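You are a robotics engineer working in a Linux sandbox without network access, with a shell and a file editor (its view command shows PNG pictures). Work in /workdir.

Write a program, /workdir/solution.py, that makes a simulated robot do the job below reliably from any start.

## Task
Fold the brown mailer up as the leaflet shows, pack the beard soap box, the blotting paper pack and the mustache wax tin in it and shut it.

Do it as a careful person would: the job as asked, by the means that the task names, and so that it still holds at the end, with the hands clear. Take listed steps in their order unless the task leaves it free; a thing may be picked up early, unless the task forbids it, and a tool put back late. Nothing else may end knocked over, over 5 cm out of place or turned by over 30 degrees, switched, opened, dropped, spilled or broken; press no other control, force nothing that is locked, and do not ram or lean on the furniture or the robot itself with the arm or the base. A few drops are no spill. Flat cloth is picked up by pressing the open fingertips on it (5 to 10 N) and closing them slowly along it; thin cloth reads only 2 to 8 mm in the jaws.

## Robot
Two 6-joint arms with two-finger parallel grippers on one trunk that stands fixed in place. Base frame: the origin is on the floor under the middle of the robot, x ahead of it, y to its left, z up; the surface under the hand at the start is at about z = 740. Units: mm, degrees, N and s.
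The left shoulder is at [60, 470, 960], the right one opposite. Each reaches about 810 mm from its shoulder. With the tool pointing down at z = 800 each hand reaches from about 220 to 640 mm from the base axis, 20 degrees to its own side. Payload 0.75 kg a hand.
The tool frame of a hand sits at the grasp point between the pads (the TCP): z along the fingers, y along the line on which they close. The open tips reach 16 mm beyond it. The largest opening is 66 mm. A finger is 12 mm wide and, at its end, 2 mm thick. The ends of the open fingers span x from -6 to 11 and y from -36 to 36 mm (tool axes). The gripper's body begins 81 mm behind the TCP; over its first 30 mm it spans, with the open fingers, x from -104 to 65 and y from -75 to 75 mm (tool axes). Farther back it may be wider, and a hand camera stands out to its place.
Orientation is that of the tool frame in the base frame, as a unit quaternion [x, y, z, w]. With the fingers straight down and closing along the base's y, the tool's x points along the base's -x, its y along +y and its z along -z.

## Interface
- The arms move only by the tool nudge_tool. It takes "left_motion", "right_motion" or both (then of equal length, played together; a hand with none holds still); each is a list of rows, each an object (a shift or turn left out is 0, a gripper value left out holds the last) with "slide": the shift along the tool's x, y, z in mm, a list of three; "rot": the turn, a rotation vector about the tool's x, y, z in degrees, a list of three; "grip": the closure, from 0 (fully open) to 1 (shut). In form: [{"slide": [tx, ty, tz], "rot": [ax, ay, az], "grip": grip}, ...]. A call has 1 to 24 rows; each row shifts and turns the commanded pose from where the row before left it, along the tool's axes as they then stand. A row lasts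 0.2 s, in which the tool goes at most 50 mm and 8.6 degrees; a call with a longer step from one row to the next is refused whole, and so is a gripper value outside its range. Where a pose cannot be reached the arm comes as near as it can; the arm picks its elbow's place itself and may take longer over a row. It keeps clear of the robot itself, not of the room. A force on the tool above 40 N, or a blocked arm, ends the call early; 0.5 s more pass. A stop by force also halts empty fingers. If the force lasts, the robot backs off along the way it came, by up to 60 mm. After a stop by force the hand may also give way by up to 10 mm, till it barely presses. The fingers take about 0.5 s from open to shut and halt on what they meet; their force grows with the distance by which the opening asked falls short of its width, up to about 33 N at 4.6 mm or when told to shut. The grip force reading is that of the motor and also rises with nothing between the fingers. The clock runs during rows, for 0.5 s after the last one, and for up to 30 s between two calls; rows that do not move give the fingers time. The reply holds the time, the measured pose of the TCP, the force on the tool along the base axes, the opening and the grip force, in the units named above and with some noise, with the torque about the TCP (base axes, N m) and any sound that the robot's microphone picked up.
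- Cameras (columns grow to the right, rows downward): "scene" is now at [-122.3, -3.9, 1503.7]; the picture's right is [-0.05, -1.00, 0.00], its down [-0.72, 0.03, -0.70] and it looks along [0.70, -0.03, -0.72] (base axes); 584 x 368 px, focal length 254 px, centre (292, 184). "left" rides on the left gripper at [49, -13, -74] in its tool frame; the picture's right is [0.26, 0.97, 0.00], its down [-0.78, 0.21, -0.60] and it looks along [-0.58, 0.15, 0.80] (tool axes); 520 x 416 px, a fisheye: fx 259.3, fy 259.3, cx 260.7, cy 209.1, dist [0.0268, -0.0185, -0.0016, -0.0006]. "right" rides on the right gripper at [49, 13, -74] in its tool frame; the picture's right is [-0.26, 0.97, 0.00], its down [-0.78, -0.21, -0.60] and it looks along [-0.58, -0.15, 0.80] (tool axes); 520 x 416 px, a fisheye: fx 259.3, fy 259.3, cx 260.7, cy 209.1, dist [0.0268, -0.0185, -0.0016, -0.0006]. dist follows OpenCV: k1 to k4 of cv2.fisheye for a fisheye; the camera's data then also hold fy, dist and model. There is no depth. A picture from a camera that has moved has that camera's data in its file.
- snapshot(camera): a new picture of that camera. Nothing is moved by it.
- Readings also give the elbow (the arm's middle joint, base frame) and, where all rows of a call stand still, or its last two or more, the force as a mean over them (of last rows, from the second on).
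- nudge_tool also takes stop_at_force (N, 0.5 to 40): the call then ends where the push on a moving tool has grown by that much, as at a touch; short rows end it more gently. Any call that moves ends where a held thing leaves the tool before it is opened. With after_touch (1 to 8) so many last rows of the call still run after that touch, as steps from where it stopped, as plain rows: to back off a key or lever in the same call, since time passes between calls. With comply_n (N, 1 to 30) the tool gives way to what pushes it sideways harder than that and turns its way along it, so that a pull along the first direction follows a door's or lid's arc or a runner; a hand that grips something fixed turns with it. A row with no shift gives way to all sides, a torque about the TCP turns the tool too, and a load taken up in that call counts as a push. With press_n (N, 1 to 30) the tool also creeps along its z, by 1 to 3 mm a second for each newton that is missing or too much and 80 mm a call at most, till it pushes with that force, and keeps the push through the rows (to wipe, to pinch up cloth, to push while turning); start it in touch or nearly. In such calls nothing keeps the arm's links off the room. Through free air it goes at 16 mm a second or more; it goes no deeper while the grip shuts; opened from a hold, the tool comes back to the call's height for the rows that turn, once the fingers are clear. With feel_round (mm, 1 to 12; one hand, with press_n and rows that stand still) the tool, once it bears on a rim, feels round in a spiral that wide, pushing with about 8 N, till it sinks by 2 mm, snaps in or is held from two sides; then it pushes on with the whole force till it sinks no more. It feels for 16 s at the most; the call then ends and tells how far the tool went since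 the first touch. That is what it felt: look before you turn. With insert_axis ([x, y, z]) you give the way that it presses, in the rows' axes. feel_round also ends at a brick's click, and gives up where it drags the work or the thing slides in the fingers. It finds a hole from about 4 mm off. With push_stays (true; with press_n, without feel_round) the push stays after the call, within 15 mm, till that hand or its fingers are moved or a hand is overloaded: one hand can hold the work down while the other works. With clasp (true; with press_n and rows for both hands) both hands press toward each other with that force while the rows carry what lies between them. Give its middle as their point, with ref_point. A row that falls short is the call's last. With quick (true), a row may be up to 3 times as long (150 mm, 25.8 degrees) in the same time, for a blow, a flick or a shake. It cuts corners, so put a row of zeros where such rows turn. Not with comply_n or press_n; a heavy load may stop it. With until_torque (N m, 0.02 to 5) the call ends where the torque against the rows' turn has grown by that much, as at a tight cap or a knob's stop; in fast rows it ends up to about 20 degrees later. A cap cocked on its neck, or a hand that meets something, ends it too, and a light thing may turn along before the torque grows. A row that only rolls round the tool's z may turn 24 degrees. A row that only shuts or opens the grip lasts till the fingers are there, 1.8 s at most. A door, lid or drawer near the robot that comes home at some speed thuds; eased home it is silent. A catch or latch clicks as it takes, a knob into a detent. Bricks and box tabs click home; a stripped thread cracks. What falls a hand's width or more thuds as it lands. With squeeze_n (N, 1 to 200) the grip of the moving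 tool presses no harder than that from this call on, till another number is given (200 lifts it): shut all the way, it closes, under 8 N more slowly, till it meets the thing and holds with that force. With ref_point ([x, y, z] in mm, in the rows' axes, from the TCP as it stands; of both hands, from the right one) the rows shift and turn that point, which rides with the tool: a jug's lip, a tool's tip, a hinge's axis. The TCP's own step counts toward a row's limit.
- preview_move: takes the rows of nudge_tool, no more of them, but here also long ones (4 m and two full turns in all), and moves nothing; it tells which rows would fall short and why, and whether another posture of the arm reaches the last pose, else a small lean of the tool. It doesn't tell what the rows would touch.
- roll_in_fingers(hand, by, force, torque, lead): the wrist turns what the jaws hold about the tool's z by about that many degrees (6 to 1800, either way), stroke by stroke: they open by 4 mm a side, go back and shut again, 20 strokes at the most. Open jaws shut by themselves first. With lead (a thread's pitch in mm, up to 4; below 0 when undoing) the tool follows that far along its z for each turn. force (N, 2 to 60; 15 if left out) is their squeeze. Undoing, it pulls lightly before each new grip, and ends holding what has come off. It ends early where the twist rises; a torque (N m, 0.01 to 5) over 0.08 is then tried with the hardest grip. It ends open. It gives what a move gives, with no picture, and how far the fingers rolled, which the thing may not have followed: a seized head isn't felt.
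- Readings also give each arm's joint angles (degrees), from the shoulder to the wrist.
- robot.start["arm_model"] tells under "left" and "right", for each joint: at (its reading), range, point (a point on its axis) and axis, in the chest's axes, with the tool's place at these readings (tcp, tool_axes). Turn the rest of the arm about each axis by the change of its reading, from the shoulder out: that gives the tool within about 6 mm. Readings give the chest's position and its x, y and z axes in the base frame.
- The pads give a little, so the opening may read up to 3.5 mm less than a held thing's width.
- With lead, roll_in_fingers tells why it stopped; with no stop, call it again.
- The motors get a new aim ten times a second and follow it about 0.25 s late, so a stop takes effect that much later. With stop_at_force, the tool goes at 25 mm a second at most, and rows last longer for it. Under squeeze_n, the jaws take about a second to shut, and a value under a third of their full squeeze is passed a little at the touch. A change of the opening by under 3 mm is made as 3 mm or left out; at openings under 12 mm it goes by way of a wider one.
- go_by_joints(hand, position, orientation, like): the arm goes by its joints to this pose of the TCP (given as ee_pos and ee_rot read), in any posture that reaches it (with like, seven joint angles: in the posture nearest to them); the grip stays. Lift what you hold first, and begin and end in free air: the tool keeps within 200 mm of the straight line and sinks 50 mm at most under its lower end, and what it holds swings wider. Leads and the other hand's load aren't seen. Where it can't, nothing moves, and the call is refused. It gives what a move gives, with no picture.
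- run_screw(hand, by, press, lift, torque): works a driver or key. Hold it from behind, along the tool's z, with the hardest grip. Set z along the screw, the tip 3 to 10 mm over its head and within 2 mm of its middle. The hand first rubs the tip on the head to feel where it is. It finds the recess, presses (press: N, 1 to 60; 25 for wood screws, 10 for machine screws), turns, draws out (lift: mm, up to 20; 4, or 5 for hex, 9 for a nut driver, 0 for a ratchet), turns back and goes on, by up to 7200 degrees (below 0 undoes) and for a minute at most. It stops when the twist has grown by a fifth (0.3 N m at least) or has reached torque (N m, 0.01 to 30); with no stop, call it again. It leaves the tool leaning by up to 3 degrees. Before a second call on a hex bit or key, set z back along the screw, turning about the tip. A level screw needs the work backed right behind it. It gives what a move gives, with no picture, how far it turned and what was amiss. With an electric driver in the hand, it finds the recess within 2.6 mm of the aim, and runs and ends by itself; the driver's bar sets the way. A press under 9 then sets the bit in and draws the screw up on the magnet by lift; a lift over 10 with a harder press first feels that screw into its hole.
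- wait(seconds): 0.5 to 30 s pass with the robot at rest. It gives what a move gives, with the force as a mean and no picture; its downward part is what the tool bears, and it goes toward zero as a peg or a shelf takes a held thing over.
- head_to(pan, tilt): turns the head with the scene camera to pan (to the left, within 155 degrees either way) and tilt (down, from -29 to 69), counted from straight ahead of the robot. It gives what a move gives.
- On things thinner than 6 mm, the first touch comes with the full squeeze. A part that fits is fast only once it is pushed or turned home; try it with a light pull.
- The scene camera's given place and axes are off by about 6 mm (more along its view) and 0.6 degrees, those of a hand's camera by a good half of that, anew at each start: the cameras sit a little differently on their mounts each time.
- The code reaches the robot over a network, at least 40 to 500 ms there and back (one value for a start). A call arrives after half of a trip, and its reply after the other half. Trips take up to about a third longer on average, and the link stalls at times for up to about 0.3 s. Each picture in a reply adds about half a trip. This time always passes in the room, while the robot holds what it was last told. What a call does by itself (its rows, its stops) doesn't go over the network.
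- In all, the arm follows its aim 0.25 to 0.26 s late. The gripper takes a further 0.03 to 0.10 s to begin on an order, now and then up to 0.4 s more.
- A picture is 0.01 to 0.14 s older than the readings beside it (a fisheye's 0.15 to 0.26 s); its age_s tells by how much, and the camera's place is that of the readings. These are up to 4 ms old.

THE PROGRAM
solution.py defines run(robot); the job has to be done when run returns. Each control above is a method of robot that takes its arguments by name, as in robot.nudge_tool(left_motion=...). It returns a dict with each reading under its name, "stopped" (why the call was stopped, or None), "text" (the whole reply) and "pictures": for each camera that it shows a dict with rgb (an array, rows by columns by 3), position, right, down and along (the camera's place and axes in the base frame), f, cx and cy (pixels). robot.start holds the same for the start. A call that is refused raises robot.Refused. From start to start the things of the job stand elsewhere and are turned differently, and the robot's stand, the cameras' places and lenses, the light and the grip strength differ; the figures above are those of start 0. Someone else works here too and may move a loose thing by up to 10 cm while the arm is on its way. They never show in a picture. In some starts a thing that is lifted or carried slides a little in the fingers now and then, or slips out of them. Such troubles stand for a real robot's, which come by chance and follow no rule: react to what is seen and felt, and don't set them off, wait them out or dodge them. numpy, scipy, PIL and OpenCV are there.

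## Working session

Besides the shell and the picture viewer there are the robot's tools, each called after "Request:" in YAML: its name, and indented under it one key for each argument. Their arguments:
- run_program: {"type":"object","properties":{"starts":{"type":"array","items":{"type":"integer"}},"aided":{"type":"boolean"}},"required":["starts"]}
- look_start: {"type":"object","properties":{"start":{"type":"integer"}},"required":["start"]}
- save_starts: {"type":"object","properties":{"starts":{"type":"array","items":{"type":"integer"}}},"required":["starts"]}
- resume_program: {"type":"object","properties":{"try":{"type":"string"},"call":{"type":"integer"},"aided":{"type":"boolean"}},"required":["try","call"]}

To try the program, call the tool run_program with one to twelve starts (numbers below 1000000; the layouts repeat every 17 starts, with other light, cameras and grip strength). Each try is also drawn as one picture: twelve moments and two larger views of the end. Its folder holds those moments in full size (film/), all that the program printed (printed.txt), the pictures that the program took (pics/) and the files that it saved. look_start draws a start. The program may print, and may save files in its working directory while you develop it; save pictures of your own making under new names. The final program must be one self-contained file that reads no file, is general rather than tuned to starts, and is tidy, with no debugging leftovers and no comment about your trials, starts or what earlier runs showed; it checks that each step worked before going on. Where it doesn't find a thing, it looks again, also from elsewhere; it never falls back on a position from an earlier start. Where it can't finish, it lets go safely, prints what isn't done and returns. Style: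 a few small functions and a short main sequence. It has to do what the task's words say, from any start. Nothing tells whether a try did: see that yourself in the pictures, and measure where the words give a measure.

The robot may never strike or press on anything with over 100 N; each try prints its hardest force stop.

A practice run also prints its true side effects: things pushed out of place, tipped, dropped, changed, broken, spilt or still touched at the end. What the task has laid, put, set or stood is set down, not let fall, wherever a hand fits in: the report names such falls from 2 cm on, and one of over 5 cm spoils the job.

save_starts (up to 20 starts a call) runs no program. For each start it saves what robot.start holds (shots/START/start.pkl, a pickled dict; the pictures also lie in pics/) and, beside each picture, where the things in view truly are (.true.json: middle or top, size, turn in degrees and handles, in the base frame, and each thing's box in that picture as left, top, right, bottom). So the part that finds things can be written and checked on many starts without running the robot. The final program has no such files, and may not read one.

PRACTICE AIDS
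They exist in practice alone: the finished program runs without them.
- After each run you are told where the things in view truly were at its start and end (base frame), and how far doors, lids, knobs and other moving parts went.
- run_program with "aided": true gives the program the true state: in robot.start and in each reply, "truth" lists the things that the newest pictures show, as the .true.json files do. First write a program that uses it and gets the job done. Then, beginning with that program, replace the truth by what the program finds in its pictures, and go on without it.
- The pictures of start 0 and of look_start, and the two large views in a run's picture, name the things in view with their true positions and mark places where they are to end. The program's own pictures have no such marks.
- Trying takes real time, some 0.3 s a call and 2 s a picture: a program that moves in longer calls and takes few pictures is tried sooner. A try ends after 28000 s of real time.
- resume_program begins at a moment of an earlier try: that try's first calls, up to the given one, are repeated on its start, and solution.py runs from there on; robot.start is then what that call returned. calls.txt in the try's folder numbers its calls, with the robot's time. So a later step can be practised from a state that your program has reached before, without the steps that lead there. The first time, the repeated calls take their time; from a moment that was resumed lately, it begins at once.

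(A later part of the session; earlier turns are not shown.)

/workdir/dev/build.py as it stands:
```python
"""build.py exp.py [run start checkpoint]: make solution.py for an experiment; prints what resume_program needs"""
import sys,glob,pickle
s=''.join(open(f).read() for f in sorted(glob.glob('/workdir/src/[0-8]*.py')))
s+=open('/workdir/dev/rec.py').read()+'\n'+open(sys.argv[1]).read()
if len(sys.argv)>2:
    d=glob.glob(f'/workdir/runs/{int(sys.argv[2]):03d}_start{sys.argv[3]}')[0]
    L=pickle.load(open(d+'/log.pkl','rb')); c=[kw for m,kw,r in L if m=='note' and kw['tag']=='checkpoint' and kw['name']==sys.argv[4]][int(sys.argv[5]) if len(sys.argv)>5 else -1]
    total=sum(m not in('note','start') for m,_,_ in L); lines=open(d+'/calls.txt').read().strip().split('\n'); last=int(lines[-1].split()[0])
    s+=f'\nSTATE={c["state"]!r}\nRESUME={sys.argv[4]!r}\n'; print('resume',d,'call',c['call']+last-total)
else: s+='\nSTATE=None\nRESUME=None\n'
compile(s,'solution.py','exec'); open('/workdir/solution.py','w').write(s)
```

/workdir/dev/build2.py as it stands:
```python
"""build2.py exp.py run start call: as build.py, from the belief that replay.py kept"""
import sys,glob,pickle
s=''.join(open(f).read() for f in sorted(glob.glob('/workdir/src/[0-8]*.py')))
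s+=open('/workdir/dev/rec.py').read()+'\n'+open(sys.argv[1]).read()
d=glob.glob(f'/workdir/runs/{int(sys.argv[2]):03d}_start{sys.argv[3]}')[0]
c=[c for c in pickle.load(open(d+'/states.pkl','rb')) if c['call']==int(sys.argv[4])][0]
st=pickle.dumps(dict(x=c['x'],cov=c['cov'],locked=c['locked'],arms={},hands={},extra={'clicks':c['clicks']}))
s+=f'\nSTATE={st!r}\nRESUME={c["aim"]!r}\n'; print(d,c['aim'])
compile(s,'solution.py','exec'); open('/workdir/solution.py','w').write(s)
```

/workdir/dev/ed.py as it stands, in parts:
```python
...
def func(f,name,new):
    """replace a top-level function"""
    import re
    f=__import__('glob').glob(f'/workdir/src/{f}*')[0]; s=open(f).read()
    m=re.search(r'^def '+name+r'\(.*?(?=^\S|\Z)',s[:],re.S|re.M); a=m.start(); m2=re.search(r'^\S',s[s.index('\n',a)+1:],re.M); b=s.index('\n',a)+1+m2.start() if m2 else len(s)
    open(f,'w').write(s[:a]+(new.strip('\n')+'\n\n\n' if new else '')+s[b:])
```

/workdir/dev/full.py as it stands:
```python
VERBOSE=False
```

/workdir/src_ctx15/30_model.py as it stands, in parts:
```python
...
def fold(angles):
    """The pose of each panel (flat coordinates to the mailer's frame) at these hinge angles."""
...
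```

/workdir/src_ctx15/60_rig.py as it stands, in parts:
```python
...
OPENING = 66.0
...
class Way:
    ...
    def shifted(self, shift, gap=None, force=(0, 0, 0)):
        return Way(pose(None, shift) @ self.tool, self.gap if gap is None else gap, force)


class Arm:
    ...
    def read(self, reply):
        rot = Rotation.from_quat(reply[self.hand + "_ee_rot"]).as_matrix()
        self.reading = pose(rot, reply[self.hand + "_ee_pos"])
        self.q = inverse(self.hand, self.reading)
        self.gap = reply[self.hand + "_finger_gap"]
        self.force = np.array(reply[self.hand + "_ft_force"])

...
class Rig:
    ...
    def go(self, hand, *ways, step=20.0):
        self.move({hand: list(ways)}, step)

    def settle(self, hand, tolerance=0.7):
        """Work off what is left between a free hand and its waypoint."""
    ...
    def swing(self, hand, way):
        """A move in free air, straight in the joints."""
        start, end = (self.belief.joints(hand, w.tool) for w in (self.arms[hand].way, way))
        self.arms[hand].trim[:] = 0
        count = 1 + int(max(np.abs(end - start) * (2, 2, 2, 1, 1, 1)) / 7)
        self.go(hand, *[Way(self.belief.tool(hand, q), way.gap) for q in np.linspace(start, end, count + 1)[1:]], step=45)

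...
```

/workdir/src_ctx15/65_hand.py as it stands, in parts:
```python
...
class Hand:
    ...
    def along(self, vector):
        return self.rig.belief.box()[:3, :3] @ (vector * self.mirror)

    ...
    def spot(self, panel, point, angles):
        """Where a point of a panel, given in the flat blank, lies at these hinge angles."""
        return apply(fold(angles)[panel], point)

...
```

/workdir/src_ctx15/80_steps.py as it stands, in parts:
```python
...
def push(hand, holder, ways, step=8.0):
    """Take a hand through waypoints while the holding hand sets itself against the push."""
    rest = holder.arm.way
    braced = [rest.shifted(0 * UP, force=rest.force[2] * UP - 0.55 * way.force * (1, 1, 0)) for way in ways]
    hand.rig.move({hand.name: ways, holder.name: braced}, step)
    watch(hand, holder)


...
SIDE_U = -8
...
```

```bash
cd /workdir; cat > dev/exp_roll.py <<'EOF'
import sys
def mk(reach,inward,stop='raise the right wall'):
    s=open('/workdir/dev/full.py').read()+f'''
STOP={stop!r}
def rolling(hand, outer, curl, reach, pushing=1):
    top = np.interp(curl, (25, 50, 135), (4, 16, 98))
    angles = {{"left outer": outer, "left top": top, "left inner": curl - top}}
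    point = hand.spot("left inner", (SIDE_U, 163.1 + reach, -2), angles)
    lean, gap = np.interp(curl, (135, 155), (10, 0)), np.interp(curl, (135, 155), (OPENING, 50))
    force = np.interp(curl, (20, 35), (0.4, 1)) * 150 / (reach + 5) * fold(angles)["left inner"][:3, 2]
    force[1] = min(force[1], np.interp(curl, (60, 80, 100, 130), (0, {inward}, {inward}, -1.5)))
    return hand.way(point, (0, lean, 90), gap, 1, pushing * force)
def roll_side(hand, holder):
    start = rolling(hand, 45, 15, 50, 0)
    ways = [rolling(hand, a, 22, 50) for a in (50, 70, 90)] + [rolling(hand, 90, 25, {reach})]
    ways += [rolling(hand, 90, c, np.interp(c, (80, 105, 156), ({reach}, 11, 58))) for c in (45, 60, 80, 100, 115, 130, 140, 148, 156)]
    hand.swing(start.shifted(hand.along((0, 40, 50))))
    hand.go(start.shifted(hand.along((0, 30, 0))), start.shifted(hand.along((0, 15, 0))))
    hand.rig.settle(hand.name, 2.0)
    for way in ways:
        push(hand, holder, [way])
'''
    open('/workdir/dev/x.py','w').write(s)
mk(*map(float,sys.argv[1:3]),*sys.argv[3:])
EOF
python3 dev/exp_roll.py 8 -1.5 'seat the left wall'; python3 dev/build2.py dev/x.py 74 138 586
```

```text
/workdir/runs/074_start138 raise the left wall
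```

Request:
resume_program:
  try: "074_start138"
  call: 586
  aided: true

```text
start 138: the program ran to its end; ended at 1096 s after 108 calls; force stops 0; side effects: none; picture: runs/076_start138/film.png
truly, at the start (base frame, mm): brown mailer middle [304.0, 24.0, 741.0], turned -53.0 degrees; beard soap box middle [506.0, 433.0, 750.0], turned -14.0 degrees; brown mailer inside top [307.0, 26.0, 743.0], turned -53.0 degrees; blotting paper pack middle [417.0, 326.0, 749.0], turned 148.0 degrees; mustache wax tin middle [507.0, -234.0, 749.0], turned -134.0 degrees; brown mailer left lid wing middle [381.0, 213.0, 741.0], turned to 0.0 degrees (shut 90.0, open 0.0); brown mailer left back ear middle [305.0, 168.0, 741.0], turned to 0.0 degrees (shut 90.0, open 0.0); brown mailer lid middle [444.0, 128.0, 741.0], turned to -0.0 degrees (shut 90.0, open 0.0); brown mailer tuck flap middle [510.0, 178.0, 741.0], turned to -0.0 degrees (shut 90.0, open 0.0); brown mailer right front ear middle [303.0, -120.0, 741.0], turned to -0.0 degrees (shut 90.0, open 0.0); brown mailer front wall middle [234.0, -29.0, 741.0], turned to 0.0 degrees (shut 90.0, open 0.0); brown mailer left inner wall middle [188.0, 179.0, 741.0], turned to 0.0 degrees (shut 90.0, open 0.0); brown mailer right outer wall middle [379.0, -76.0, 741.0], turned to -0.0 degrees (shut 90.0, open 0.0); brown mailer left wall top middle [208.0, 152.0, 741.0], turned to 0.0 degrees (shut 90.0, open 0.0); brown mailer left outer wall middle [229.0, 124.0, 741.0], turned to -0.0 degrees (shut 90.0, open 0.0); brown mailer right wall top middle [400.0, -104.0, 741.0], turned to 0.0 degrees (shut 90.0, open 0.0)
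truly, at the end (base frame, mm): brown mailer middle [380.0, 14.0, 741.0], turned -90.0 degrees; beard soap box middle [506.0, 433.0, 750.0], turned -14.0 degrees; brown mailer inside top [384.0, 14.0, 743.0], turned -90.0 degrees; blotting paper pack middle [427.0, 363.0, 749.0], turned 154.0 degrees; mustache wax tin middle [500.0, -369.0, 749.0], turned -150.0 degrees; brown mailer left lid wing middle [442.0, 119.0, 860.0], turned to 0.3 degrees (shut 90.0, open 0.0); brown mailer right lid wing middle [442.0, -91.0, 860.0], turned to 0.0 degrees (shut 90.0, open 0.0); brown mailer left wall top middle [380.0, 147.0, 795.0], turned to 33.5 degrees (shut 90.0, open 0.0); brown mailer left inner wall middle [380.0, 117.0, 807.0], turned to 78.4 degrees (shut 90.0, open 0.0); brown mailer tuck flap middle [446.0, 14.0, 942.0], turned to 0.5 degrees (shut 90.0, open 0.0); brown mailer left outer wall middle [380.0, 127.0, 766.0], turned to 51.8 degrees (shut 90.0, open 0.0); brown mailer right inner wall middle [379.0, -180.0, 743.0], turned to -0.1 degrees (shut 90.0, open 0.0); brown mailer left front ear middle [348.0, 104.0, 772.0], turned to 89.3 degrees (shut 90.0, open 0.0); brown mailer right front ear middle [348.0, -78.0, 772.0], turned to 84.5 degrees (shut 90.0, open 0.0); brown mailer right wall top middle [379.0, -146.0, 742.0], turned to 0.7 degrees (shut 90.0, open 0.0); brown mailer left back ear middle [413.0, 104.0, 773.0], turned to 89.0 degrees (shut 90.0, open 0.0)
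truly, parts that move: brown mailer left lid wing turns from 90 (shut) to 0 (open) degrees: 0 at the start, 0 to 0.4 on the way, 0.3 at the end; brown mailer left back ear turns from 90 (shut) to 0 (open) degrees: 0 at the start, 0 to 90.2 on the way, 89 at the end; brown mailer lid turns from 90 (shut) to 0 (open) degrees: -0 at the start, -0 to 0.7 on the way, 0.4 at the end; brown mailer tuck flap turns from 90 (shut) to 0 (open) degrees: -0 at the start, -0 to 0.5 on the way, 0.5 at the end; brown mailer right front ear turns from 90 (shut) to 0 (open) degrees: -0 at the start, -0 to 84.7 on the way, 84.5 at the end; brown mailer front wall turns from 90 (shut) to 0 (open) degrees: 0 at the start, 0 to 90.6 on the way, 90.2 at the end; brown mailer left inner wall turns from 90 (shut) to 0 (open) degrees: 0 at the start, 0 to 134.7 on the way, 78.4 at the end; brown mailer right outer wall turns from 90 (shut) to 0 (open) degrees: -0 at the start, -0 to 5.9 on the way, 0.6 at the end
```

```bash
cd /workdir; dev/seg 76 138 'squared left' 'roll the left wall'
```

```text
[1] T squared left
[1] 52 3 25 94 90 90 88 | want [ -8 188  95] off [-1.9 -1.8  1.3] gap 66 F [-2  2  1] [ 0 -2 19]
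[1] 71 3 24 94 90 90 88 | want [ -8 149 110] off [-2.  -1.4 -0.8] gap 66 F [-2  2  1] [-1 -1 18]
[1] 89 3 24 94 90 90 88 | want [ -8 108 111] off [-2.8 -0.1 -0.6] gap 66 F [-2  2  0] [-2 -1 18]
[1] 90 13 43 94 90 90 88 | want [ -8 124  72] off [ -8.7 -13.1   3.8] gap 66 F [2 0 5] [ 0 -3 18]
[1] 90 17 55 94 90 90 88 | want [ -8 120  71] off [ -8.7 -11.8  -0.4] gap 66 F [0 1 6] [-1 -6 18]
[1] 90 17 76 94 90 90 88 | want [ -8 117  69] off [-8.7 -9.2 -4.7] gap 66 F [-2  1  4] [ 0 -2 18]
[1] 88 17 103 94 90 90 88 | want [ -8 113  65] off [-8.5 -2.  -8.2] gap 66 F [-1  1  4] [ 0  0 16]
[1] 86 15 116 94 90 90 88 | want [ -8 109  60] off [-8.3  1.6 -8.3] gap 66 F [-2  2  3] [ 2  1 17]
[1] 86 12 114 94 90 90 88 | want [ -8 100  52] off [-6.8  0.6 -4.9] gap 66 F [-3  2  1] [ 1  1 16]
[1] 86 12 120 92 90 90 88 | want [-8 92 36] off [-4.9 -1.9 -2.1] gap 66 F [-2  2  2] [ 1  0 16]
[1] 88 12 126 90 90 90 88 | want [-8 88 26] off [-3.9 -2.1 -1.3] gap 62 F [-3  2  1] [ 1  1 16]
[1] 88 11 129 89 89 90 88 | want [-8 86 18] off [-4.4 -3.5 -0.5] gap 56 F [-2  2  0] [ 2  1 16]
[1] 89 12 134 90 89 90 88 | want [-8 86 10] off [-4.4 -2.9  0.3] gap 50 F [-1  2  2] [ 1  2 14]
[1] T rolled left
[1] 90 27 135 90 90 90 88 | want [-8 86 10] off [-6.9 -0.4 -6.7] gap 24 F [ 1 -1  0] [ 0  2 14]
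[1] 90 27 134 90 90 90 88 | want [-8 86 13] off [-7.5  0.5 -8.7] gap 24 F [ 2 -6 -7] [-1  1 18]
[1] 90 28 134 90 90 90 88 | want [-8 86 16] off [ -7.1   0.6 -11.2] gap 24 F [ 4 -8 -8] [-1  1 18]
[1] 90 28 134 90 90 90 88 | want [-8 86 19] off [ -7.4   0.8 -13.8] gap 24 F [ 3 -6 -8] [-1  1 19]
[1] 90 28 134 90 90 90 88 | want [-8 86 22] off [ -8.    1.6 -16.2] gap 24 F [ 4 -8 -9] [-1  1 19]
[1] 90 30 133 90 90 90 88 | want [-8 86 22] off [-15.2   4.  -18.5] gap 23 F [ 2 -8  2] [ 1  6 14]
[1] 90 26 134 90 90 90 88 | want [-8 86 19] off [ -9.5   2.2 -14.9] gap 25 F [ 0 -1 -4] [-2  2 16]
[1] 90 27 134 90 90 90 88 | want [-8 89 30] off [-10.4   2.  -18. ] gap 25 F [  5 -10 -13] [-2  2 20]
[1] 90 27 134 90 90 90 88 | want [-8 89 30] off [-11.5   2.6 -17.2] gap 25 F [  5  -9 -15] [-1  2 20]
[1] 90 27 134 90 90 90 88 | want [-8 89 33] off [-11.5   3.2 -18.6] gap 24 F [  2  -7 -17] [-2  2 20]
[1] 90 28 134 90 90 90 88 | want [-8 89 36] off [-11.3   3.4 -21.1] gap 24 F [  4  -8 -17] [-2  1 20]
[1] 90 28 134 90 90 90 88 | want [-8 89 39] off [-11.8   3.7 -23.4] gap 24 F [  4 -10 -17] [-2  2 21]
[1] 90 28 134 90 90 90 88 | want [-8 89 42] off [-12.1   4.2 -25.3] gap 24 F [  4  -8 -18] [-3  1 22]
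[1] 90 29 133 90 90 91 88 | want [-8 89 42] off [-16.    6.3 -25.1] gap 24 F [  4 -11  -2] [-1  7 16]
[1] 88 20 126 89 89 90 87 | want [-8 89 42] off [-0.2  0.4  1.9] gap 24 F [ 1 -1  0] [ 0  4 15]
[1] 90 26 134 90 90 90 87 | want [-8 89 20] off [-0.4 -1.1  1. ] gap 24 F [ 0 -3  4] [ 1  4 16]
[1] 90 53 125 90 90 90 87 | want [-8 89 20] off [ 1.1  4.6 -1.2] gap 9 F [-3  6  6] [ 0  2 16]
[1] 90 60 120 90 90 90 87 | want [-8 89 20] off [ 0.9  4.7 -2.4] gap 8 F [ 2 -3 31] [ 0  5 14]
[1] 90 52 118 90 90 90 87 | want [-8 89 19] off [-2.2  3.8 -4.2] gap 24 F [-1  1  1] [ 0  2 15]
[1] 89 43 113 89 89 90 87 | want [-8 89 35] off [-2.5 -1.3 -2.2] gap 24 F [ 0 -1  0] [ 0  3 16]
[1] 90 54 124 90 90 90 87 | want [-8 89 35] off [ 0.6  2.6 -1.8] gap 8 F [0 2 0] [ 0  1 15]
[1] 90 59 120 90 90 90 87 | want [-8 89 35] off [-0.3  2.9 -2.7] gap 8 F [ 5 -8 20] [ 0  3 15]
[1] 89 48 113 90 90 90 87 | want [-8 89 34] off [ 0.5 -0.3 -1.7] gap 24 F [-1  0  2] [ 0  2 17]
[4] shares 0.84 0.77 0.81 err [-0.2  0.3 -0.2] left inner 78(92) left top 34(21)
[4] T roll the left wall
```

```bash
cd /workdir; cat > dev/exp_roll.py <<'EOF'
import sys
s=open('/workdir/dev/full.py').read()+f'''
STOP={sys.argv[1]!r}
'''+open('/workdir/dev/roll_new.py').read()
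open('/workdir/dev/x.py','w').write(s)
EOF
cat > dev/roll_new.py <<'EOF'
def roll_side(hand, holder):
    start = rolling(hand, 45, 15, 50, 0)
    ways = [rolling(hand, a, 22, 50) for a in (50, 70, 86)] + [rolling(hand, 86, 22, 8, 0.2)]
    ways += [rolling(hand, 90, c, np.interp(c, (60, 105, 156), (8, 11, 58))) for c in (45, 60, 80, 100, 115, 130, 140, 148, 156)]
    hand.swing(start.shifted(hand.along((0, 40, 50))))
    hand.go(start.shifted(hand.along((0, 30, 0))), start.shifted(hand.along((0, 15, 0))))
    hand.rig.settle(hand.name, 2.0)
    for way in ways:
        push(hand, holder, [way])
EOF
python3 dev/exp_roll.py 'seat the left wall'; python3 dev/build2.py dev/x.py 74 138 586
```

```text
/workdir/runs/074_start138 raise the left wall
```

Request:
resume_program:
  try: "074_start138"
  call: 586
  aided: true

```text
start 138: the program ran to its end; ended at 1064 s after 83 calls; force stops 0; side effects: none; picture: runs/077_start138/film.png
truly, at the start (base frame, mm): brown mailer middle [304.0, 24.0, 741.0], turned -53.0 degrees; beard soap box middle [506.0, 433.0, 750.0], turned -14.0 degrees; brown mailer inside top [307.0, 26.0, 743.0], turned -53.0 degrees; blotting paper pack middle [417.0, 326.0, 749.0], turned 148.0 degrees; mustache wax tin middle [507.0, -234.0, 749.0], turned -134.0 degrees; brown mailer left lid wing middle [381.0, 213.0, 741.0], turned to 0.0 degrees (shut 90.0, open 0.0); brown mailer left back ear middle [305.0, 168.0, 741.0], turned to 0.0 degrees (shut 90.0, open 0.0); brown mailer lid middle [444.0, 128.0, 741.0], turned to -0.0 degrees (shut 90.0, open 0.0); brown mailer tuck flap middle [510.0, 178.0, 741.0], turned to -0.0 degrees (shut 90.0, open 0.0); brown mailer right front ear middle [303.0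, -120.0, 741.0], turned to -0.0 degrees (shut 90.0, open 0.0); brown mailer front wall middle [234.0, -29.0, 741.0], turned to 0.0 degrees (shut 90.0, open 0.0); brown mailer left inner wall middle [188.0, 179.0, 741.0], turned to 0.0 degrees (shut 90.0, open 0.0); brown mailer right outer wall middle [379.0, -76.0, 741.0], turned to -0.0 degrees (shut 90.0, open 0.0); brown mailer left wall top middle [208.0, 152.0, 741.0], turned to 0.0 degrees (shut 90.0, open 0.0); brown mailer left outer wall middle [229.0, 124.0, 741.0], turned to -0.0 degrees (shut 90.0, open 0.0); brown mailer right wall top middle [400.0, -104.0, 741.0], turned to 0.0 degrees (shut 90.0, open 0.0)
truly, at the end (base frame, mm): brown mailer middle [381.0, 14.0, 741.0], turned -90.0 degrees; beard soap box middle [506.0, 433.0, 750.0], turned -14.0 degrees; brown mailer inside top [385.0, 14.0, 743.0], turned -90.0 degrees; blotting paper pack middle [427.0, 363.0, 749.0], turned 154.0 degrees; mustache wax tin middle [500.0, -369.0, 749.0], turned -150.0 degrees; brown mailer left lid wing middle [441.0, 119.0, 860.0], turned to 0.3 degrees (shut 90.0, open 0.0); brown mailer right lid wing middle [442.0, -91.0, 860.0], turned to 0.0 degrees (shut 90.0, open 0.0); brown mailer left wall top middle [382.0, 104.0, 805.0], turned to 80.3 degrees (shut 90.0, open 0.0); brown mailer tuck flap middle [443.0, 14.0, 942.0], turned to 0.5 degrees (shut 90.0, open 0.0); brown mailer right inner wall middle [381.0, -180.0, 742.0], turned to -0.1 degrees (shut 90.0, open 0.0); brown mailer left outer wall middle [382.0, 108.0, 773.0], turned to 89.6 degrees (shut 90.0, open 0.0); brown mailer left front ear middle [350.0, 104.0, 772.0], turned to 89.5 degrees (shut 90.0, open 0.0); brown mailer left inner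 wall middle [382.0, 101.0, 775.0], turned to 99.0 degrees (shut 90.0, open 0.0); brown mailer right front ear middle [350.0, -78.0, 772.0], turned to 84.6 degrees (shut 90.0, open 0.0); brown mailer right wall top middle [381.0, -146.0, 742.0], turned to 0.7 degrees (shut 90.0, open 0.0); brown mailer left back ear middle [414.0, 104.0, 773.0], turned to 89.5 degrees (shut 90.0, open 0.0)
truly, parts that move: brown mailer left lid wing turns from 90 (shut) to 0 (open) degrees: 0 at the start, 0 to 0.3 on the way, 0.3 at the end; brown mailer left back ear turns from 90 (shut) to 0 (open) degrees: 0 at the start, 0 to 94.9 on the way, 89.5 at the end; brown mailer lid turns from 90 (shut) to 0 (open) degrees: -0 at the start, -0 to 0.7 on the way, 0.6 at the end; brown mailer tuck flap turns from 90 (shut) to 0 (open) degrees: -0 at the start, -0 to 0.5 on the way, 0.5 at the end; brown mailer right front ear turns from 90 (shut) to 0 (open) degrees: -0 at the start, -0 to 84.7 on the way, 84.6 at the end; brown mailer front wall turns from 90 (shut) to 0 (open) degrees: 0 at the start, 0 to 90.3 on the way, 89.6 at the end; brown mailer left inner wall turns from 90 (shut) to 0 (open) degrees: 0 at the start, 0 to 109.8 on the way, 99 at the end; brown mailer right outer wall turns from 90 (shut) to 0 (open) degrees: -0 at the start, -0 to 0.2 on the way, 0.1 at the end
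```

```bash
cd /workdir; dev/seg 77 138 'squared left' 'roll the left wall' | head -24
```

```text
[1] T squared left
[1] 51 4 26 94 90 90 87 | want [ -8 188  95] off [-0.5 -1.7  0.8] gap 66 F [-3  3  0] [ 0 -1 17]
[1] 70 3 24 94 90 90 87 | want [ -8 149 110] off [-2.2 -1.4  0.3] gap 66 F [-2  2  0] [-1  0 16]
[1] 85 3 25 94 90 90 87 | want [ -8 117 112] off [-2.8 -0.3 -0.6] gap 66 F [-3  3  0] [ 0  0 18]
[1] 89 4 24 94 90 90 87 | want [ -8 130  72] off [-2.  -1.9  0.1] gap 66 F [1 0 2] [ 0  0 17]
[1] 90 36 32 94 95 90 87 | want [ -8 120  71] off [-2.7 -1.1 -4.5] gap 65 F [-1 10  5] [-2 -7 17]
[1] 90 47 33 94 95 90 87 | want [ -8 117  69] off [-3.3 -1.9 -4.5] gap 66 F [-1  4  7] [ 0 -4 19]
[1] 90 71 33 94 92 90 87 | want [ -8 112  66] off [-2.9  1.5 -5.7] gap 66 F [0 2 6] [-1 -2 18]
[1] 90 91 33 94 91 90 87 | want [ -8 109  60] off [-3.3  3.3 -6.1] gap 66 F [-1  1  4] [-1 -2 19]
[1] 90 90 30 94 90 90 87 | want [ -8 100  52] off [-4.6  0.5 -4. ] gap 66 F [-1  2  2] [ 0 -3 18]
[1] 88 96 34 92 90 90 87 | want [-8 92 36] off [-5.1 -1.4 -3.1] gap 66 F [-2  3  2] [ 0 -1 17]
[1] 89 98 39 91 90 90 87 | want [-8 88 26] off [-3.8 -2.5 -1.1] gap 62 F [-1  2  3] [ 0 -2 17]
[1] 89 98 45 91 90 90 87 | want [-8 86 18] off [-4.3 -4.1  0.1] gap 55 F [-2  3  3] [-1 -1 17]
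[1] 89 98 52 90 90 90 87 | want [-8 86 10] off [-4.5 -4.8 -0.1] gap 51 F [-2  2  2] [-1 -1 17]
[1] T rolled left
[1] 90 70 110 90 90 90 87 | want [-8 86 10] off [ 0.8  2.5 -0.7] gap 8 F [-2  5  4] [ 1  0 18]
[1] 90 73 107 90 90 90 87 | want [-8 86 10] off [ 0.8  2.3 -1.4] gap 8 F [ 3 -2 29] [ 0  1 16]
[1] 90 76 103 90 90 90 87 | want [-8 86  9] off [ 0.1 -0.1 -1. ] gap 24 F [-1  1  1] [-1 -1 18]
[1] 90 76 103 90 90 90 87 | want [-8 89 30] off [-2.5  0.7 -1.4] gap 24 F [ 2 -3 -2] [-1 -1 19]
[1] 90 77 103 90 90 90 87 | want [-8 89 30] off [-3.6  0.5 -1.5] gap 8 F [ 3 -4 -1] [ 0 -1 16]
[1] 90 78 102 90 90 90 87 | want [-8 89 30] off [-4.9  1.1 -2.4] gap 8 F [  5 -10  25] [ 0  1 15]
[1] 90 78 101 90 90 90 87 | want [-8 89 29] off [-2.6  2.5 -2.5] gap 24 F [ 0 -1  1] [-1 -1 18]
[1] 90 78 101 90 90 90 87 | want [-8 89 20] off [-2.2  1.8 -2.2] gap 24 F [ 1 -1  0] [ 0  0 17]
[1] 90 79 102 90 90 90 87 | want [-8 89 20] off [-4.5  2.2 -5. ] gap 8 F [-1  0  4] [ 1  1 16]
```

```bash
cd /workdir; dev/seg 77 138 'rolled left' 'roll the left wall' | tail -8; sed -i 's/rolling(hand, 86, 22, 8, 0.2)/rolling(hand, 86, 22, 11, 0.25)/; s/np.interp(c, (60, 105, 156), (8, 11, 58))/np.interp(c, (105, 156), (11, 58))/' dev/roll_new.py; python3 dev/exp_roll.py 'raise the right wall'; python3 dev/build2.py dev/x.py 74 138 586
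```

```text
[1] 90 78 101 90 90 90 87 | want [-8 89 29] off [-2.6  2.5 -2.5] gap 24 F [ 0 -1  1] [-1 -1 18]
[1] 90 78 101 90 90 90 87 | want [-8 89 20] off [-2.2  1.8 -2.2] gap 24 F [ 1 -1  0] [ 0  0 17]
[1] 90 79 102 90 90 90 87 | want [-8 89 20] off [-4.5  2.2 -5. ] gap 8 F [-1  0  4] [ 1  1 16]
[1] SOUND heard: click, click
[1] 90 80 100 90 90 90 87 | want [-8 89 20] off [-4.6  1.8 -5.7] gap 8 F [ 2 -6 30] [ 1  3 15]
[1] 90 80 99 90 90 90 88 | want [-8 89 19] off [-2.9  3.5 -4.8] gap 24 F [1 0 1] [ 0  0 18]
[4] shares 0.84 0.77 0.81 err [ 0.5  0.6 -0.1] left inner 99(88) left top 80(71)
[4] T roll the left wall
/workdir/runs/074_start138 raise the left wall
```

Request:
resume_program:
  try: "074_start138"
  call: 586
  aided: true

```text
start 138: the program ran to its end; ended at 1113 s after 116 calls; force stops 0; side effects: none; picture: runs/078_start138/film.png
truly, at the start (base frame, mm): brown mailer middle [304.0, 24.0, 741.0], turned -53.0 degrees; beard soap box middle [506.0, 433.0, 750.0], turned -14.0 degrees; brown mailer inside top [307.0, 26.0, 743.0], turned -53.0 degrees; blotting paper pack middle [417.0, 326.0, 749.0], turned 148.0 degrees; mustache wax tin middle [507.0, -234.0, 749.0], turned -134.0 degrees; brown mailer left lid wing middle [381.0, 213.0, 741.0], turned to 0.0 degrees (shut 90.0, open 0.0); brown mailer left back ear middle [305.0, 168.0, 741.0], turned to 0.0 degrees (shut 90.0, open 0.0); brown mailer lid middle [444.0, 128.0, 741.0], turned to -0.0 degrees (shut 90.0, open 0.0); brown mailer tuck flap middle [510.0, 178.0, 741.0], turned to -0.0 degrees (shut 90.0, open 0.0); brown mailer right front ear middle [303.0, -120.0, 741.0], turned to -0.0 degrees (shut 90.0, open 0.0); brown mailer front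 wall middle [234.0, -29.0, 741.0], turned to 0.0 degrees (shut 90.0, open 0.0); brown mailer left inner wall middle [188.0, 179.0, 741.0], turned to 0.0 degrees (shut 90.0, open 0.0); brown mailer right outer wall middle [379.0, -76.0, 741.0], turned to -0.0 degrees (shut 90.0, open 0.0); brown mailer left wall top middle [208.0, 152.0, 741.0], turned to 0.0 degrees (shut 90.0, open 0.0); brown mailer left outer wall middle [229.0, 124.0, 741.0], turned to -0.0 degrees (shut 90.0, open 0.0); brown mailer right wall top middle [400.0, -104.0, 741.0], turned to 0.0 degrees (shut 90.0, open 0.0)
truly, at the end (base frame, mm): brown mailer middle [374.0, 13.0, 741.0], turned -90.0 degrees; beard soap box middle [506.0, 433.0, 750.0], turned -14.0 degrees; brown mailer inside top [378.0, 13.0, 743.0], turned -90.0 degrees; blotting paper pack middle [427.0, 363.0, 749.0], turned 154.0 degrees; mustache wax tin middle [500.0, -369.0, 749.0], turned -150.0 degrees; brown mailer left lid wing middle [434.0, 118.0, 860.0], turned to -0.2 degrees (shut 90.0, open 0.0); brown mailer right lid wing middle [435.0, -92.0, 860.0], turned to 0.0 degrees (shut 90.0, open 0.0); brown mailer left wall top middle [373.0, 103.0, 805.0], turned to 89.8 degrees (shut 90.0, open 0.0); brown mailer tuck flap middle [438.0, 13.0, 942.0], turned to 0.5 degrees (shut 90.0, open 0.0); brown mailer right inner wall middle [374.0, -181.0, 743.0], turned to -0.1 degrees (shut 90.0, open 0.0); brown mailer left outer wall middle [373.0, 106.0, 773.0], turned to 89.5 degrees (shut 90.0, open 0.0); brown mailer left inner wall middle [373.0, 99.0, 774.0], turned to 89.5 degrees (shut 90.0, open 0.0); brown mailer right front ear middle [342.0, -80.0, 772.0], turned to 84.5 degrees (shut 90.0, open 0.0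); brown mailer right wall top middle [374.0, -147.0, 742.0], turned to 0.7 degrees (shut 90.0, open 0.0); brown mailer right back ear middle [406.0, -78.0, 772.0], turned to 86.7 degrees (shut 90.0, open 0.0); brown mailer lid middle [434.0, 13.0, 859.0], turned to -0.6 degrees (shut 90.0, open 0.0)
truly, parts that move: brown mailer left lid wing turns from 90 (shut) to 0 (open) degrees: 0 at the start, -0.2 to 0.4 on the way, -0.2 at the end; brown mailer left back ear turns from 90 (shut) to 0 (open) degrees: 0 at the start, 0 to 93.3 on the way, 89.5 at the end; brown mailer lid turns from 90 (shut) to 0 (open) degrees: -0 at the start, -0.6 to 0.7 on the way, -0.6 at the end; brown mailer tuck flap turns from 90 (shut) to 0 (open) degrees: -0 at the start, -0 to 0.5 on the way, 0.5 at the end; brown mailer right front ear turns from 90 (shut) to 0 (open) degrees: -0 at the start, -0 to 84.7 on the way, 84.5 at the end; brown mailer front wall turns from 90 (shut) to 0 (open) degrees: 0 at the start, 0 to 90.1 on the way, 89.7 at the end; brown mailer left inner wall turns from 90 (shut) to 0 (open) degrees: 0 at the start, 0 to 110.7 on the way, 89.5 at the end; brown mailer right outer wall turns from 90 (shut) to 0 (open) degrees: -0 at the start, -0 to 0.8 on the way, 0.6 at the end
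```

```bash
cd /workdir; dev/seg 78 138 'squared left' 'seat the left wall'
```

```text
[1] T squared left
[1] 51 3 24 94 90 89 87 | want [ -8 188  95] off [-1.  -0.9  0.2] gap 66 F [-2  2  1] [ 1  2 19]
[1] 69 3 24 94 90 89 87 | want [ -8 149 110] off [-2.2 -0.9 -0.6] gap 66 F [-2  2  0] [ 1  2 21]
[1] 84 4 25 94 90 89 87 | want [ -8 117 112] off [-1.9 -0.4 -1.4] gap 66 F [-2  3  0] [ 1  1 21]
[1] 86 4 25 94 90 89 87 | want [ -8 129  75] off [-1.  -0.9  0.1] gap 66 F [0 0 3] [ 1  1 21]
[1] 90 17 34 94 93 89 87 | want [ -8 118  73] off [-3.8  0.7 -3.1] gap 65 F [-1  7  6] [ 2 -2 21]
[1] 90 37 35 94 93 89 87 | want [ -8 114  71] off [-3.6  0.5 -3.8] gap 66 F [-1  6  7] [ 4  0 19]
[1] 90 64 35 94 93 89 87 | want [ -8 110  66] off [-3.6  1.7 -4.9] gap 66 F [-2  3  8] [ 4  5 19]
[1] 90 93 32 94 92 89 87 | want [ -8 108  60] off [-3.4  2.8 -5.5] gap 66 F [-2  2  7] [ 4  4 19]
[1] 90 95 31 92 90 89 87 | want [ -8 100  52] off [-4.1  1.2 -4.5] gap 66 F [-1  2  4] [ 1  3 19]
[1] 88 98 34 90 90 89 87 | want [-8 92 36] off [-4.4 -1.2 -2.1] gap 66 F [-2  2  4] [ 2  4 19]
[1] 89 98 41 89 89 89 87 | want [-8 88 26] off [-3.2 -2.8 -0.5] gap 62 F [-1  2  3] [ 3  4 18]
[1] 89 98 48 89 89 89 87 | want [-8 86 18] off [-3.6 -2.6  0.1] gap 55 F [-3  2  1] [ 2  3 20]
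[1] 89 98 55 89 90 89 87 | want [-8 86 10] off [-3.8 -3.4  0.3] gap 51 F [-2  2  2] [ 2  3 19]
[1] T rolled left
[1] 90 69 111 90 90 89 87 | want [-8 86 10] off [-1.3  0.5  0.2] gap 8 F [-3  5  7] [ 1  0 21]
[1] 90 72 108 90 90 89 87 | want [-8 86 10] off [-1.8  0.2 -0.8] gap 8 F [ 2 -2 34] [ 2  2 17]
[1] 90 76 103 90 90 90 87 | want [-8 86  9] off [-1.4 -0.2 -0.4] gap 24 F [-1  2  2] [ 1  1 20]
[1] 90 76 103 90 90 90 87 | want [-8 89 30] off [-1.5  3.  -1.1] gap 24 F [ 2 -3 -2] [ 2  1 21]
[1] 90 77 103 90 90 90 87 | want [-8 89 30] off [-5.8 -0.2 -1. ] gap 8 F [ 2 -5  0] [ 1  1 23]
[1] 90 78 102 90 90 90 87 | want [-8 89 30] off [-6.6 -0.3 -1.9] gap 8 F [  6 -12  26] [ 2  5 19]
[1] 90 78 101 90 90 90 87 | want [-8 89 29] off [-1.6  4.7 -3.7] gap 24 F [0 1 1] [ 1  2 21]
[1] 90 78 101 90 90 90 87 | want [-8 89 20] off [-0.5  3.9 -3.2] gap 24 F [0 0 2] [ 2  3 20]
[1] 90 79 101 90 90 90 87 | want [-8 89 20] off [-2.1  1.  -3.7] gap 8 F [ 0 -1  3] [ 0  4 20]
[1] SOUND heard: click, click
[1] 90 81 100 90 90 90 87 | want [-8 89 20] off [-2.7  1.1 -4.4] gap 8 F [ 4 -9 33] [ 2  6 18]
[1] 90 81 98 90 90 90 88 | want [-8 89 19] off [-1.6  2.6 -3.6] gap 24 F [ 1 -1  0] [ 2  2 21]
[4] shares 0.83 0.87 0.79 err [-0.1 -0.2  0.5] left inner 98(92) left top 81(65)
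[4] T roll the left wall
[4] 90 81 98 - 90 90 88 | want [-28  86  66] off [ 0.7  1.6 -0.4] gap 14 F [-2  0 11] [-2  0 11]
[4] 90 88 92 - 90 90 88 | want [-28  86  66] off [ 0.6  2.4 -1.3] gap 14 F [ 0  0 19] [ 0  0 19]
[4] 90 90 90 - 90 90 88 | want [-28  86  66] off [ 0.6  2.7 -1.8] gap 14 F [ 1 -1 31] [ 1 -1 31]
[7] shares 0.85 0.87 0.79 err [-0.4 -0.5  0.4] right front ear 84(90)
[7] T seat the left wall
```

```bash
cd /workdir; cat > /tmp/e.py <<'EOF'
exec(open('/workdir/dev/ed.py').read())
func('80','roll_side','''def roll_side(hand, holder):
    """Roll the inner wall over the ears, pushing close to the creases first so that the wall's top bends too.

    The finger slides down to there lightly, since its friction would bend the inner crease alone."""
    start = rolling(hand, 45, 15, 50, 0)
    ways = [rolling(hand, a, 22, 50) for a in (50, 70, 86)] + [rolling(hand, 86, 22, 10, 0.25)]
    ways += [rolling(hand, 90, c, np.interp(c, (105, 156), (10, 58))) for c in (45, 60, 80, 100, 115, 130, 140, 148, 156)]
    hand.swing(start.shifted(hand.along((0, 40, 50))))
    hand.go(start.shifted(hand.along((0, 30, 0))), start.shifted(hand.along((0, 15, 0))))
    hand.rig.settle(hand.name, 2.0)
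    for way in ways:
        push(hand, holder, [way])
''')
EOF
python3 /tmp/e.py; diff src/80_steps.py src_ctx15/80_steps.py; python3 dev/build.py dev/full.py; cat dev/sum.py
```

```text
250,252c250
<     """Roll the inner wall over the ears, pushing close to the creases first so that the wall's top bends too.
< 
<     The finger slides down to there lightly, since its friction would bend the inner crease alone."""
---
>     """Roll the inner wall over the ears, pushing close to the creases first so that the wall's top bends too."""
254,255c252,253
<     ways = [rolling(hand, a, 22, 50) for a in (50, 70, 86)] + [rolling(hand, 86, 22, 10, 0.25)]
<     ways += [rolling(hand, 90, c, np.interp(c, (105, 156), (10, 58))) for c in (45, 60, 80, 100, 115, 130, 140, 148, 156)]
---
>     ways = [rolling(hand, a, 22, 50) for a in (50, 70, 90)] + [rolling(hand, 90, 25, 11)]
>     ways += [rolling(hand, 90, c, np.interp(c, (105, 156), (11, 58))) for c in (45, 60, 80, 100, 115, 130, 140, 148, 156)]
"""sum.py run [start] [-v]: the true state after each step"""
import sys,glob,pickle,numpy as np
sh=lambda k:k.replace('left ','L').replace('right ','R').replace('front ear','fe').replace('back ear','be').replace('outer','o').replace('inner','i').replace('top','t').replace('wing','w').replace('front','F').replace('back','B')
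for d in sorted(glob.glob(f'/workdir/runs/{int(sys.argv[1]):03d}_start{sys.argv[2] if len(sys.argv)>2 else "*"}')):
    L=pickle.load(open(d+'/log.pkl','rb')); s=int(d.split('start')[1]); out=[]; last={}; clicks=0
    for m,kw,r in L:
        if m!='note': continue
        if kw['tag']=='state':
            a=kw['angles']; ch=' '.join(f'{sh(k)}{v:.0f}' for k,v in a.items() if abs(v-last.get(k,0))>2.5); last.update({k:v for k,v in a.items() if abs(v-last.get(k,0))>2.5})
            b=kw['box']; lab=kw['label']; w=lab.split()
            if 'pack' in lab:
                t=kw['things'].get(lab[9:]); p=np.linalg.inv(b)@[*t['centre'],1]; ch+=f' ({p[0]:.0f},{p[1]:.0f},{p[2]:.0f})'+(f" tilt{t['tilt']}" if t['tilt']>3 else '')
            if 'bring' in lab: ch+=f' ({b[0,3]:.0f},{b[1,3]:.0f},{np.degrees(np.arctan2(b[1,0],b[0,0])):.0f})'
            if kw['clicks']>clicks: ch+=f" c{kw['clicks']-clicks}"; clicks=kw['clicks']
            out.append(f"{w[0]}: {ch}" if ch else w[0])
        if kw['tag']=='say' and kw['text'].startswith(('PRINT','ERR','view')): out.append('**'+kw['text'][:150]+'**')
    print(f'{s} (L{s%17}):',' | '.join(out))
```

Request:
run_program:
  starts: [148,149,150,151,152,153,154,155,156,157,158,159]
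  aided: true

```text
start 148: the program ran to its end; ended at 1878 s after 1203 calls; force stops 0; side effects: none; picture: runs/079_start148/film.png
truly, at the start (base frame, mm): brown mailer middle [374.0, -102.0, 741.0], turned -126.0 degrees; beard soap box middle [598.0, 322.0, 750.0], turned 32.0 degrees; brown mailer inside top [377.0, -104.0, 743.0], turned -126.0 degrees; blotting paper pack middle [647.0, 126.0, 749.0], turned -45.0 degrees; mustache wax tin middle [433.0, -463.0, 749.0], turned -66.0 degrees; brown mailer right back ear middle [376.0, -246.0, 741.0], turned to 0.0 degrees (shut 90.0, open 0.0); brown mailer right outer wall middle [300.0, -203.0, 741.0], turned to -0.0 degrees (shut 90.0, open 0.0); brown mailer right wall top middle [280.0, -231.0, 741.0], turned to 0.0 degrees (shut 90.0, open 0.0); brown mailer left front ear middle [371.0, 42.0, 741.0], turned to -0.0 degrees (shut 90.0, open 0.0); brown mailer back wall middle [445.0, -154.0, 741.0], turned to -0.0 degrees (shut 90.0, open 0.0); brown mailer right inner wall middle [259.0, -259.0, 741.0], turned to 0.0 degrees (shut 90.0, open 0.0); brown mailer right lid wing middle [453.0, -290.0, 741.0], turned to 0.0 degrees (shut 90.0, open 0.0); brown mailer left inner wall middle [488.0, 55.0, 741.0], turned to 0.0 degrees (shut 90.0, open 0.0); brown mailer left wall top middle [468.0, 27.0, 741.0], turned to 0.0 degrees (shut 90.0, open 0.0); brown mailer right front ear middle [236.0, -144.0, 741.0], turned to -0.0 degrees (shut 90.0, open 0.0); brown mailer lid middle [515.0, -205.0, 741.0], turned to -0.0 degrees (shut 90.0, open 0.0)
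truly, at the end (base frame, mm): brown mailer left wall top middle [357.0, 104.0, 805.0], turned to 90.2 degrees (shut 90.0, open 0.0); brown mailer right wall top middle [364.0, -76.0, 804.0], turned to 90.9 degrees (shut 90.0, open 0.0); brown mailer left outer wall middle [357.0, 107.0, 773.0], turned to 89.6 degrees (shut 90.0, open 0.0); brown mailer right outer wall middle [364.0, -79.0, 773.0], turned to 89.6 degrees (shut 90.0, open 0.0); brown mailer left lid wing middle [359.0, 94.0, 779.0], turned to 93.7 degrees (shut 90.0, open 0.0); brown mailer right lid wing middle [365.0, -68.0, 779.0], turned to 90.4 degrees (shut 90.0, open 0.0); brown mailer left inner wall middle [357.0, 100.0, 774.0], turned to 89.2 degrees (shut 90.0, open 0.0); brown mailer right inner wall middle [364.0, -72.0, 773.0], turned to 88.5 degrees (shut 90.0, open 0.0); brown mailer lid middle [361.0, 14.0, 802.0], turned to 91.3 degrees (shut 90.0, open 0.0); brown mailer front wall middle [304.0, 12.0, 773.0], turned to 89.2 degrees (shut 90.0, open 0.0); brown mailer back wall middle [416.0, 16.0, 773.0], turned to 91.2 degrees (shut 90.0, open 0.0)
truly, parts that move: brown mailer right back ear turns from 90 (shut) to 0 (open) degrees: 0 at the start, -43.9 to 150.2 on the way, 89.5 at the end; brown mailer right outer wall turns from 90 (shut) to 0 (open) degrees: -0 at the start, -0.1 to 90.5 on the way, 89.6 at the end; brown mailer right wall top turns from 90 (shut) to 0 (open) degrees: 0 at the start, 0 to 99.5 on the way, 90.9 at the end; brown mailer left front ear turns from 90 (shut) to 0 (open) degrees: -0 at the start, -69.1 to 159.4 on the way, 89.5 at the end; brown mailer back wall turns from 90 (shut) to 0 (open) degrees: -0 at the start, -0 to 152 on the way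, 91.2 at the end; brown mailer right inner wall turns from 90 (shut) to 0 (open) degrees: 0 at the start, -0.1 to 111 on the way, 88.5 at the end; brown mailer right lid wing turns from 90 (shut) to 0 (open) degrees: 0 at the start, 0 to 155.2 on the way, 90.4 at the end; brown mailer left inner wall turns from 90 (shut) to 0 (open) degrees: 0 at the start, -0.1 to 111.5 on the way, 89.2 at the end

start 149: the program ran to its end; ended at 1793 s after 1056 calls; force stops 0; side effects: none; picture: runs/079_start149/film.png
truly, at the start (base frame, mm): brown mailer middle [325.0, 42.0, 741.0], turned -66.0 degrees; beard soap box middle [464.0, 296.0, 750.0], turned 58.0 degrees; brown mailer inside top [329.0, 44.0, 743.0], turned -66.0 degrees; blotting paper pack middle [521.0, 386.0, 749.0], turned -4.0 degrees; mustache wax tin middle [406.0, -266.0, 749.0], turned 111.0 degrees; brown mailer right front ear middle [294.0, -98.0, 741.0], turned to -0.0 degrees (shut 90.0, open 0.0); brown mailer front wall middle [245.0, 6.0, 741.0], turned to 0.0 degrees (shut 90.0, open 0.0); brown mailer left back ear middle [357.0, 183.0, 741.0], turned to 0.0 degrees (shut 90.0, open 0.0); brown mailer right outer wall middle [377.0, -72.0, 741.0], turned to -0.0 degrees (shut 90.0, open 0.0); brown mailer left lid wing middle [441.0, 210.0, 741.0], turned to 0.0 degrees (shut 90.0, open 0.0); brown mailer right wall top middle [391.0, -103.0, 741.0], turned to 0.0 degrees (shut 90.0, open 0.0); brown mailer left outer wall middle [273.0, 156.0, 741.0], turned to -0.0 degrees (shut 90.0, open 0.0); brown mailer left wall top middle [259.0, 188.0, 741.0], turned to 0.0 degrees (shut 90.0, open 0.0); brown mailer left inner wall middle [245.0, 219.0, 741.0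], turned to 0.0 degrees (shut 90.0, open 0.0); brown mailer right inner wall middle [406.0, -135.0, 741.0], turned to 0.0 degrees (shut 90.0, open 0.0); brown mailer back wall middle [405.0, 79.0, 741.0], turned to -0.0 degrees (shut 90.0, open 0.0)
truly, at the end (base frame, mm): brown mailer right wall top middle [365.0, -87.0, 804.0], turned to 92.4 degrees (shut 90.0, open 0.0); brown mailer left wall top middle [363.0, 94.0, 805.0], turned to 89.1 degrees (shut 90.0, open 0.0); brown mailer right outer wall middle [365.0, -90.0, 773.0], turned to 89.6 degrees (shut 90.0, open 0.0); brown mailer right lid wing middle [366.0, -78.0, 779.0], turned to 92.6 degrees (shut 90.0, open 0.0); brown mailer left outer wall middle [363.0, 97.0, 773.0], turned to 89.6 degrees (shut 90.0, open 0.0); brown mailer right inner wall middle [365.0, -83.0, 773.0], turned to 86.9 degrees (shut 90.0, open 0.0); brown mailer left lid wing middle [364.0, 84.0, 779.0], turned to 93.0 degrees (shut 90.0, open 0.0); brown mailer left inner wall middle [363.0, 90.0, 774.0], turned to 90.2 degrees (shut 90.0, open 0.0); brown mailer lid middle [364.0, 3.0, 802.0], turned to 91.5 degrees (shut 90.0, open 0.0); brown mailer front wall middle [307.0, 3.0, 773.0], turned to 89.4 degrees (shut 90.0, open 0.0); brown mailer back wall middle [420.0, 4.0, 773.0], turned to 90.9 degrees (shut 90.0, open 0.0)
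truly, parts that move: brown mailer right front ear turns from 90 (shut) to 0 (open) degrees: -0 at the start, -67.7 to 158.8 on the way, 89.5 at the end; brown mailer front wall turns from 90 (shut) to 0 (open) degrees: 0 at the start, 0 to 157.8 on the way, 89.4 at the end; brown mailer left back ear turns from 90 (shut) to 0 (open) degrees: 0 at the start, -66.5 to 155.8 on the way, 89.5 at the end; brown mailer right outer wall turns from 90 (shut) to 0 (open) degrees: -0 at the start, -0.1 to 90.5 on the way, 89.6 at the end; brown mailer left lid wing turns from 90 (shut) to 0 (open) degrees: 0 at the start, 0 to 159.4 on the way, 93 at the end; brown mailer right wall top turns from 90 (shut) to 0 (open) degrees: 0 at the start, 0 to 99.2 on the way, 92.4 at the end; brown mailer left outer wall turns from 90 (shut) to 0 (open) degrees: -0 at the start, -0 to 90.5 on the way, 89.6 at the end; brown mailer left wall top turns from 90 (shut) to 0 (open) degrees: 0 at the start, 0 to 98.9 on the way, 89.1 at the end

start 150: the program ran to its end; ended at 1856 s after 1151 calls; force stops 0; side effects: none; picture: runs/079_start150/film.png
truly, at the start (base frame, mm): brown mailer middle [351.0, 27.0, 741.0], turned -101.0 degrees; beard soap box middle [591.0, 330.0, 750.0], turned -143.0 degrees; brown mailer inside top [355.0, 26.0, 743.0], turned -101.0 degrees; blotting paper pack middle [361.0, 319.0, 749.0], turned 75.0 degrees; mustache wax tin middle [457.0, -262.0, 749.0], turned -69.0 degrees; brown mailer left inner wall middle [388.0, 218.0, 741.0], turned to 0.0 degrees (shut 90.0, open 0.0); brown mailer left wall top middle [382.0, 184.0, 741.0], turned to 0.0 degrees (shut 90.0, open 0.0); brown mailer right front ear middle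 [244.0, -69.0, 741.0], turned to -0.0 degrees (shut 90.0, open 0.0); brown mailer right outer wall middle [327.0, -95.0, 741.0], turned to -0.0 degrees (shut 90.0, open 0.0); brown mailer right wall top middle [321.0, -130.0, 741.0], turned to 0.0 degrees (shut 90.0, open 0.0); brown mailer left outer wall middle [375.0, 150.0, 741.0], turned to -0.0 degrees (shut 90.0, open 0.0); brown mailer right inner wall middle [314.0, -163.0, 741.0], turned to 0.0 degrees (shut 90.0, open 0.0); brown mailer front wall middle [265.0, 44.0, 741.0], turned to 0.0 degrees (shut 90.0, open 0.0); brown mailer left back ear middle [458.0, 124.0, 741.0], turned to 0.0 degrees (shut 90.0, open 0.0); brown mailer left front ear middle [288.0, 157.0, 741.0], turned to -0.0 degrees (shut 90.0, open 0.0); brown mailer right back ear middle [414.0, -102.0, 741.0], turned to 0.0 degrees (shut 90.0, open 0.0)
truly, at the end (base frame, mm): brown mailer left wall top middle [362.0, 101.0, 805.0], turned to 89.9 degrees (shut 90.0, open 0.0); brown mailer right wall top middle [357.0, -79.0, 804.0], turned to 93.0 degrees (shut 90.0, open 0.0); brown mailer left outer wall middle [362.0, 105.0, 773.0], turned to 89.6 degrees (shut 90.0, open 0.0); brown mailer right outer wall middle [357.0, -82.0, 773.0], turned to 89.6 degrees (shut 90.0, open 0.0); brown mailer left lid wing middle [363.0, 92.0, 779.0], turned to 92.3 degrees (shut 90.0, open 0.0); brown mailer right lid wing middle [359.0, -70.0, 779.0], turned to 92.3 degrees (shut 90.0, open 0.0); brown mailer left inner wall middle [362.0, 97.0, 774.0], turned to 89.4 degrees (shut 90.0, open 0.0); brown mailer right inner wall middle [357.0, -75.0, 773.0], turned to 86.4 degrees (shut 90.0, open 0.0); brown mailer lid middle [360.0, 11.0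, 802.0], turned to 91.5 degrees (shut 90.0, open 0.0); brown mailer front wall middle [303.0, 13.0, 773.0], turned to 89.4 degrees (shut 90.0, open 0.0); brown mailer back wall middle [416.0, 10.0, 773.0], turned to 90.9 degrees (shut 90.0, open 0.0)
truly, parts that move: brown mailer left inner wall turns from 90 (shut) to 0 (open) degrees: 0 at the start, -0.1 to 110 on the way, 89.4 at the end; brown mailer left wall top turns from 90 (shut) to 0 (open) degrees: 0 at the start, 0 to 99.3 on the way, 89.9 at the end; brown mailer right front ear turns from 90 (shut) to 0 (open) degrees: -0 at the start, -67.9 to 167.5 on the way, 89.5 at the end; brown mailer right outer wall turns from 90 (shut) to 0 (open) degrees: -0 at the start, -0.1 to 90.6 on the way, 89.6 at the end; brown mailer right wall top turns from 90 (shut) to 0 (open) degrees: 0 at the start, 0 to 99.2 on the way, 93 at the end; brown mailer left outer wall turns from 90 (shut) to 0 (open) degrees: -0 at the start, -0 to 90.5 on the way, 89.6 at the end; brown mailer right inner wall turns from 90 (shut) to 0 (open) degrees: 0 at the start, -0.1 to 111.3 on the way, 86.4 at the end; brown mailer front wall turns from 90 (shut) to 0 (open) degrees: 0 at the start, 0 to 157.9 on the way, 89.4 at the end

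start 151: the program ran to its end; ended at 1969 s after 1116 calls; force stops 0; side effects: none; picture: runs/079_start151/film.png
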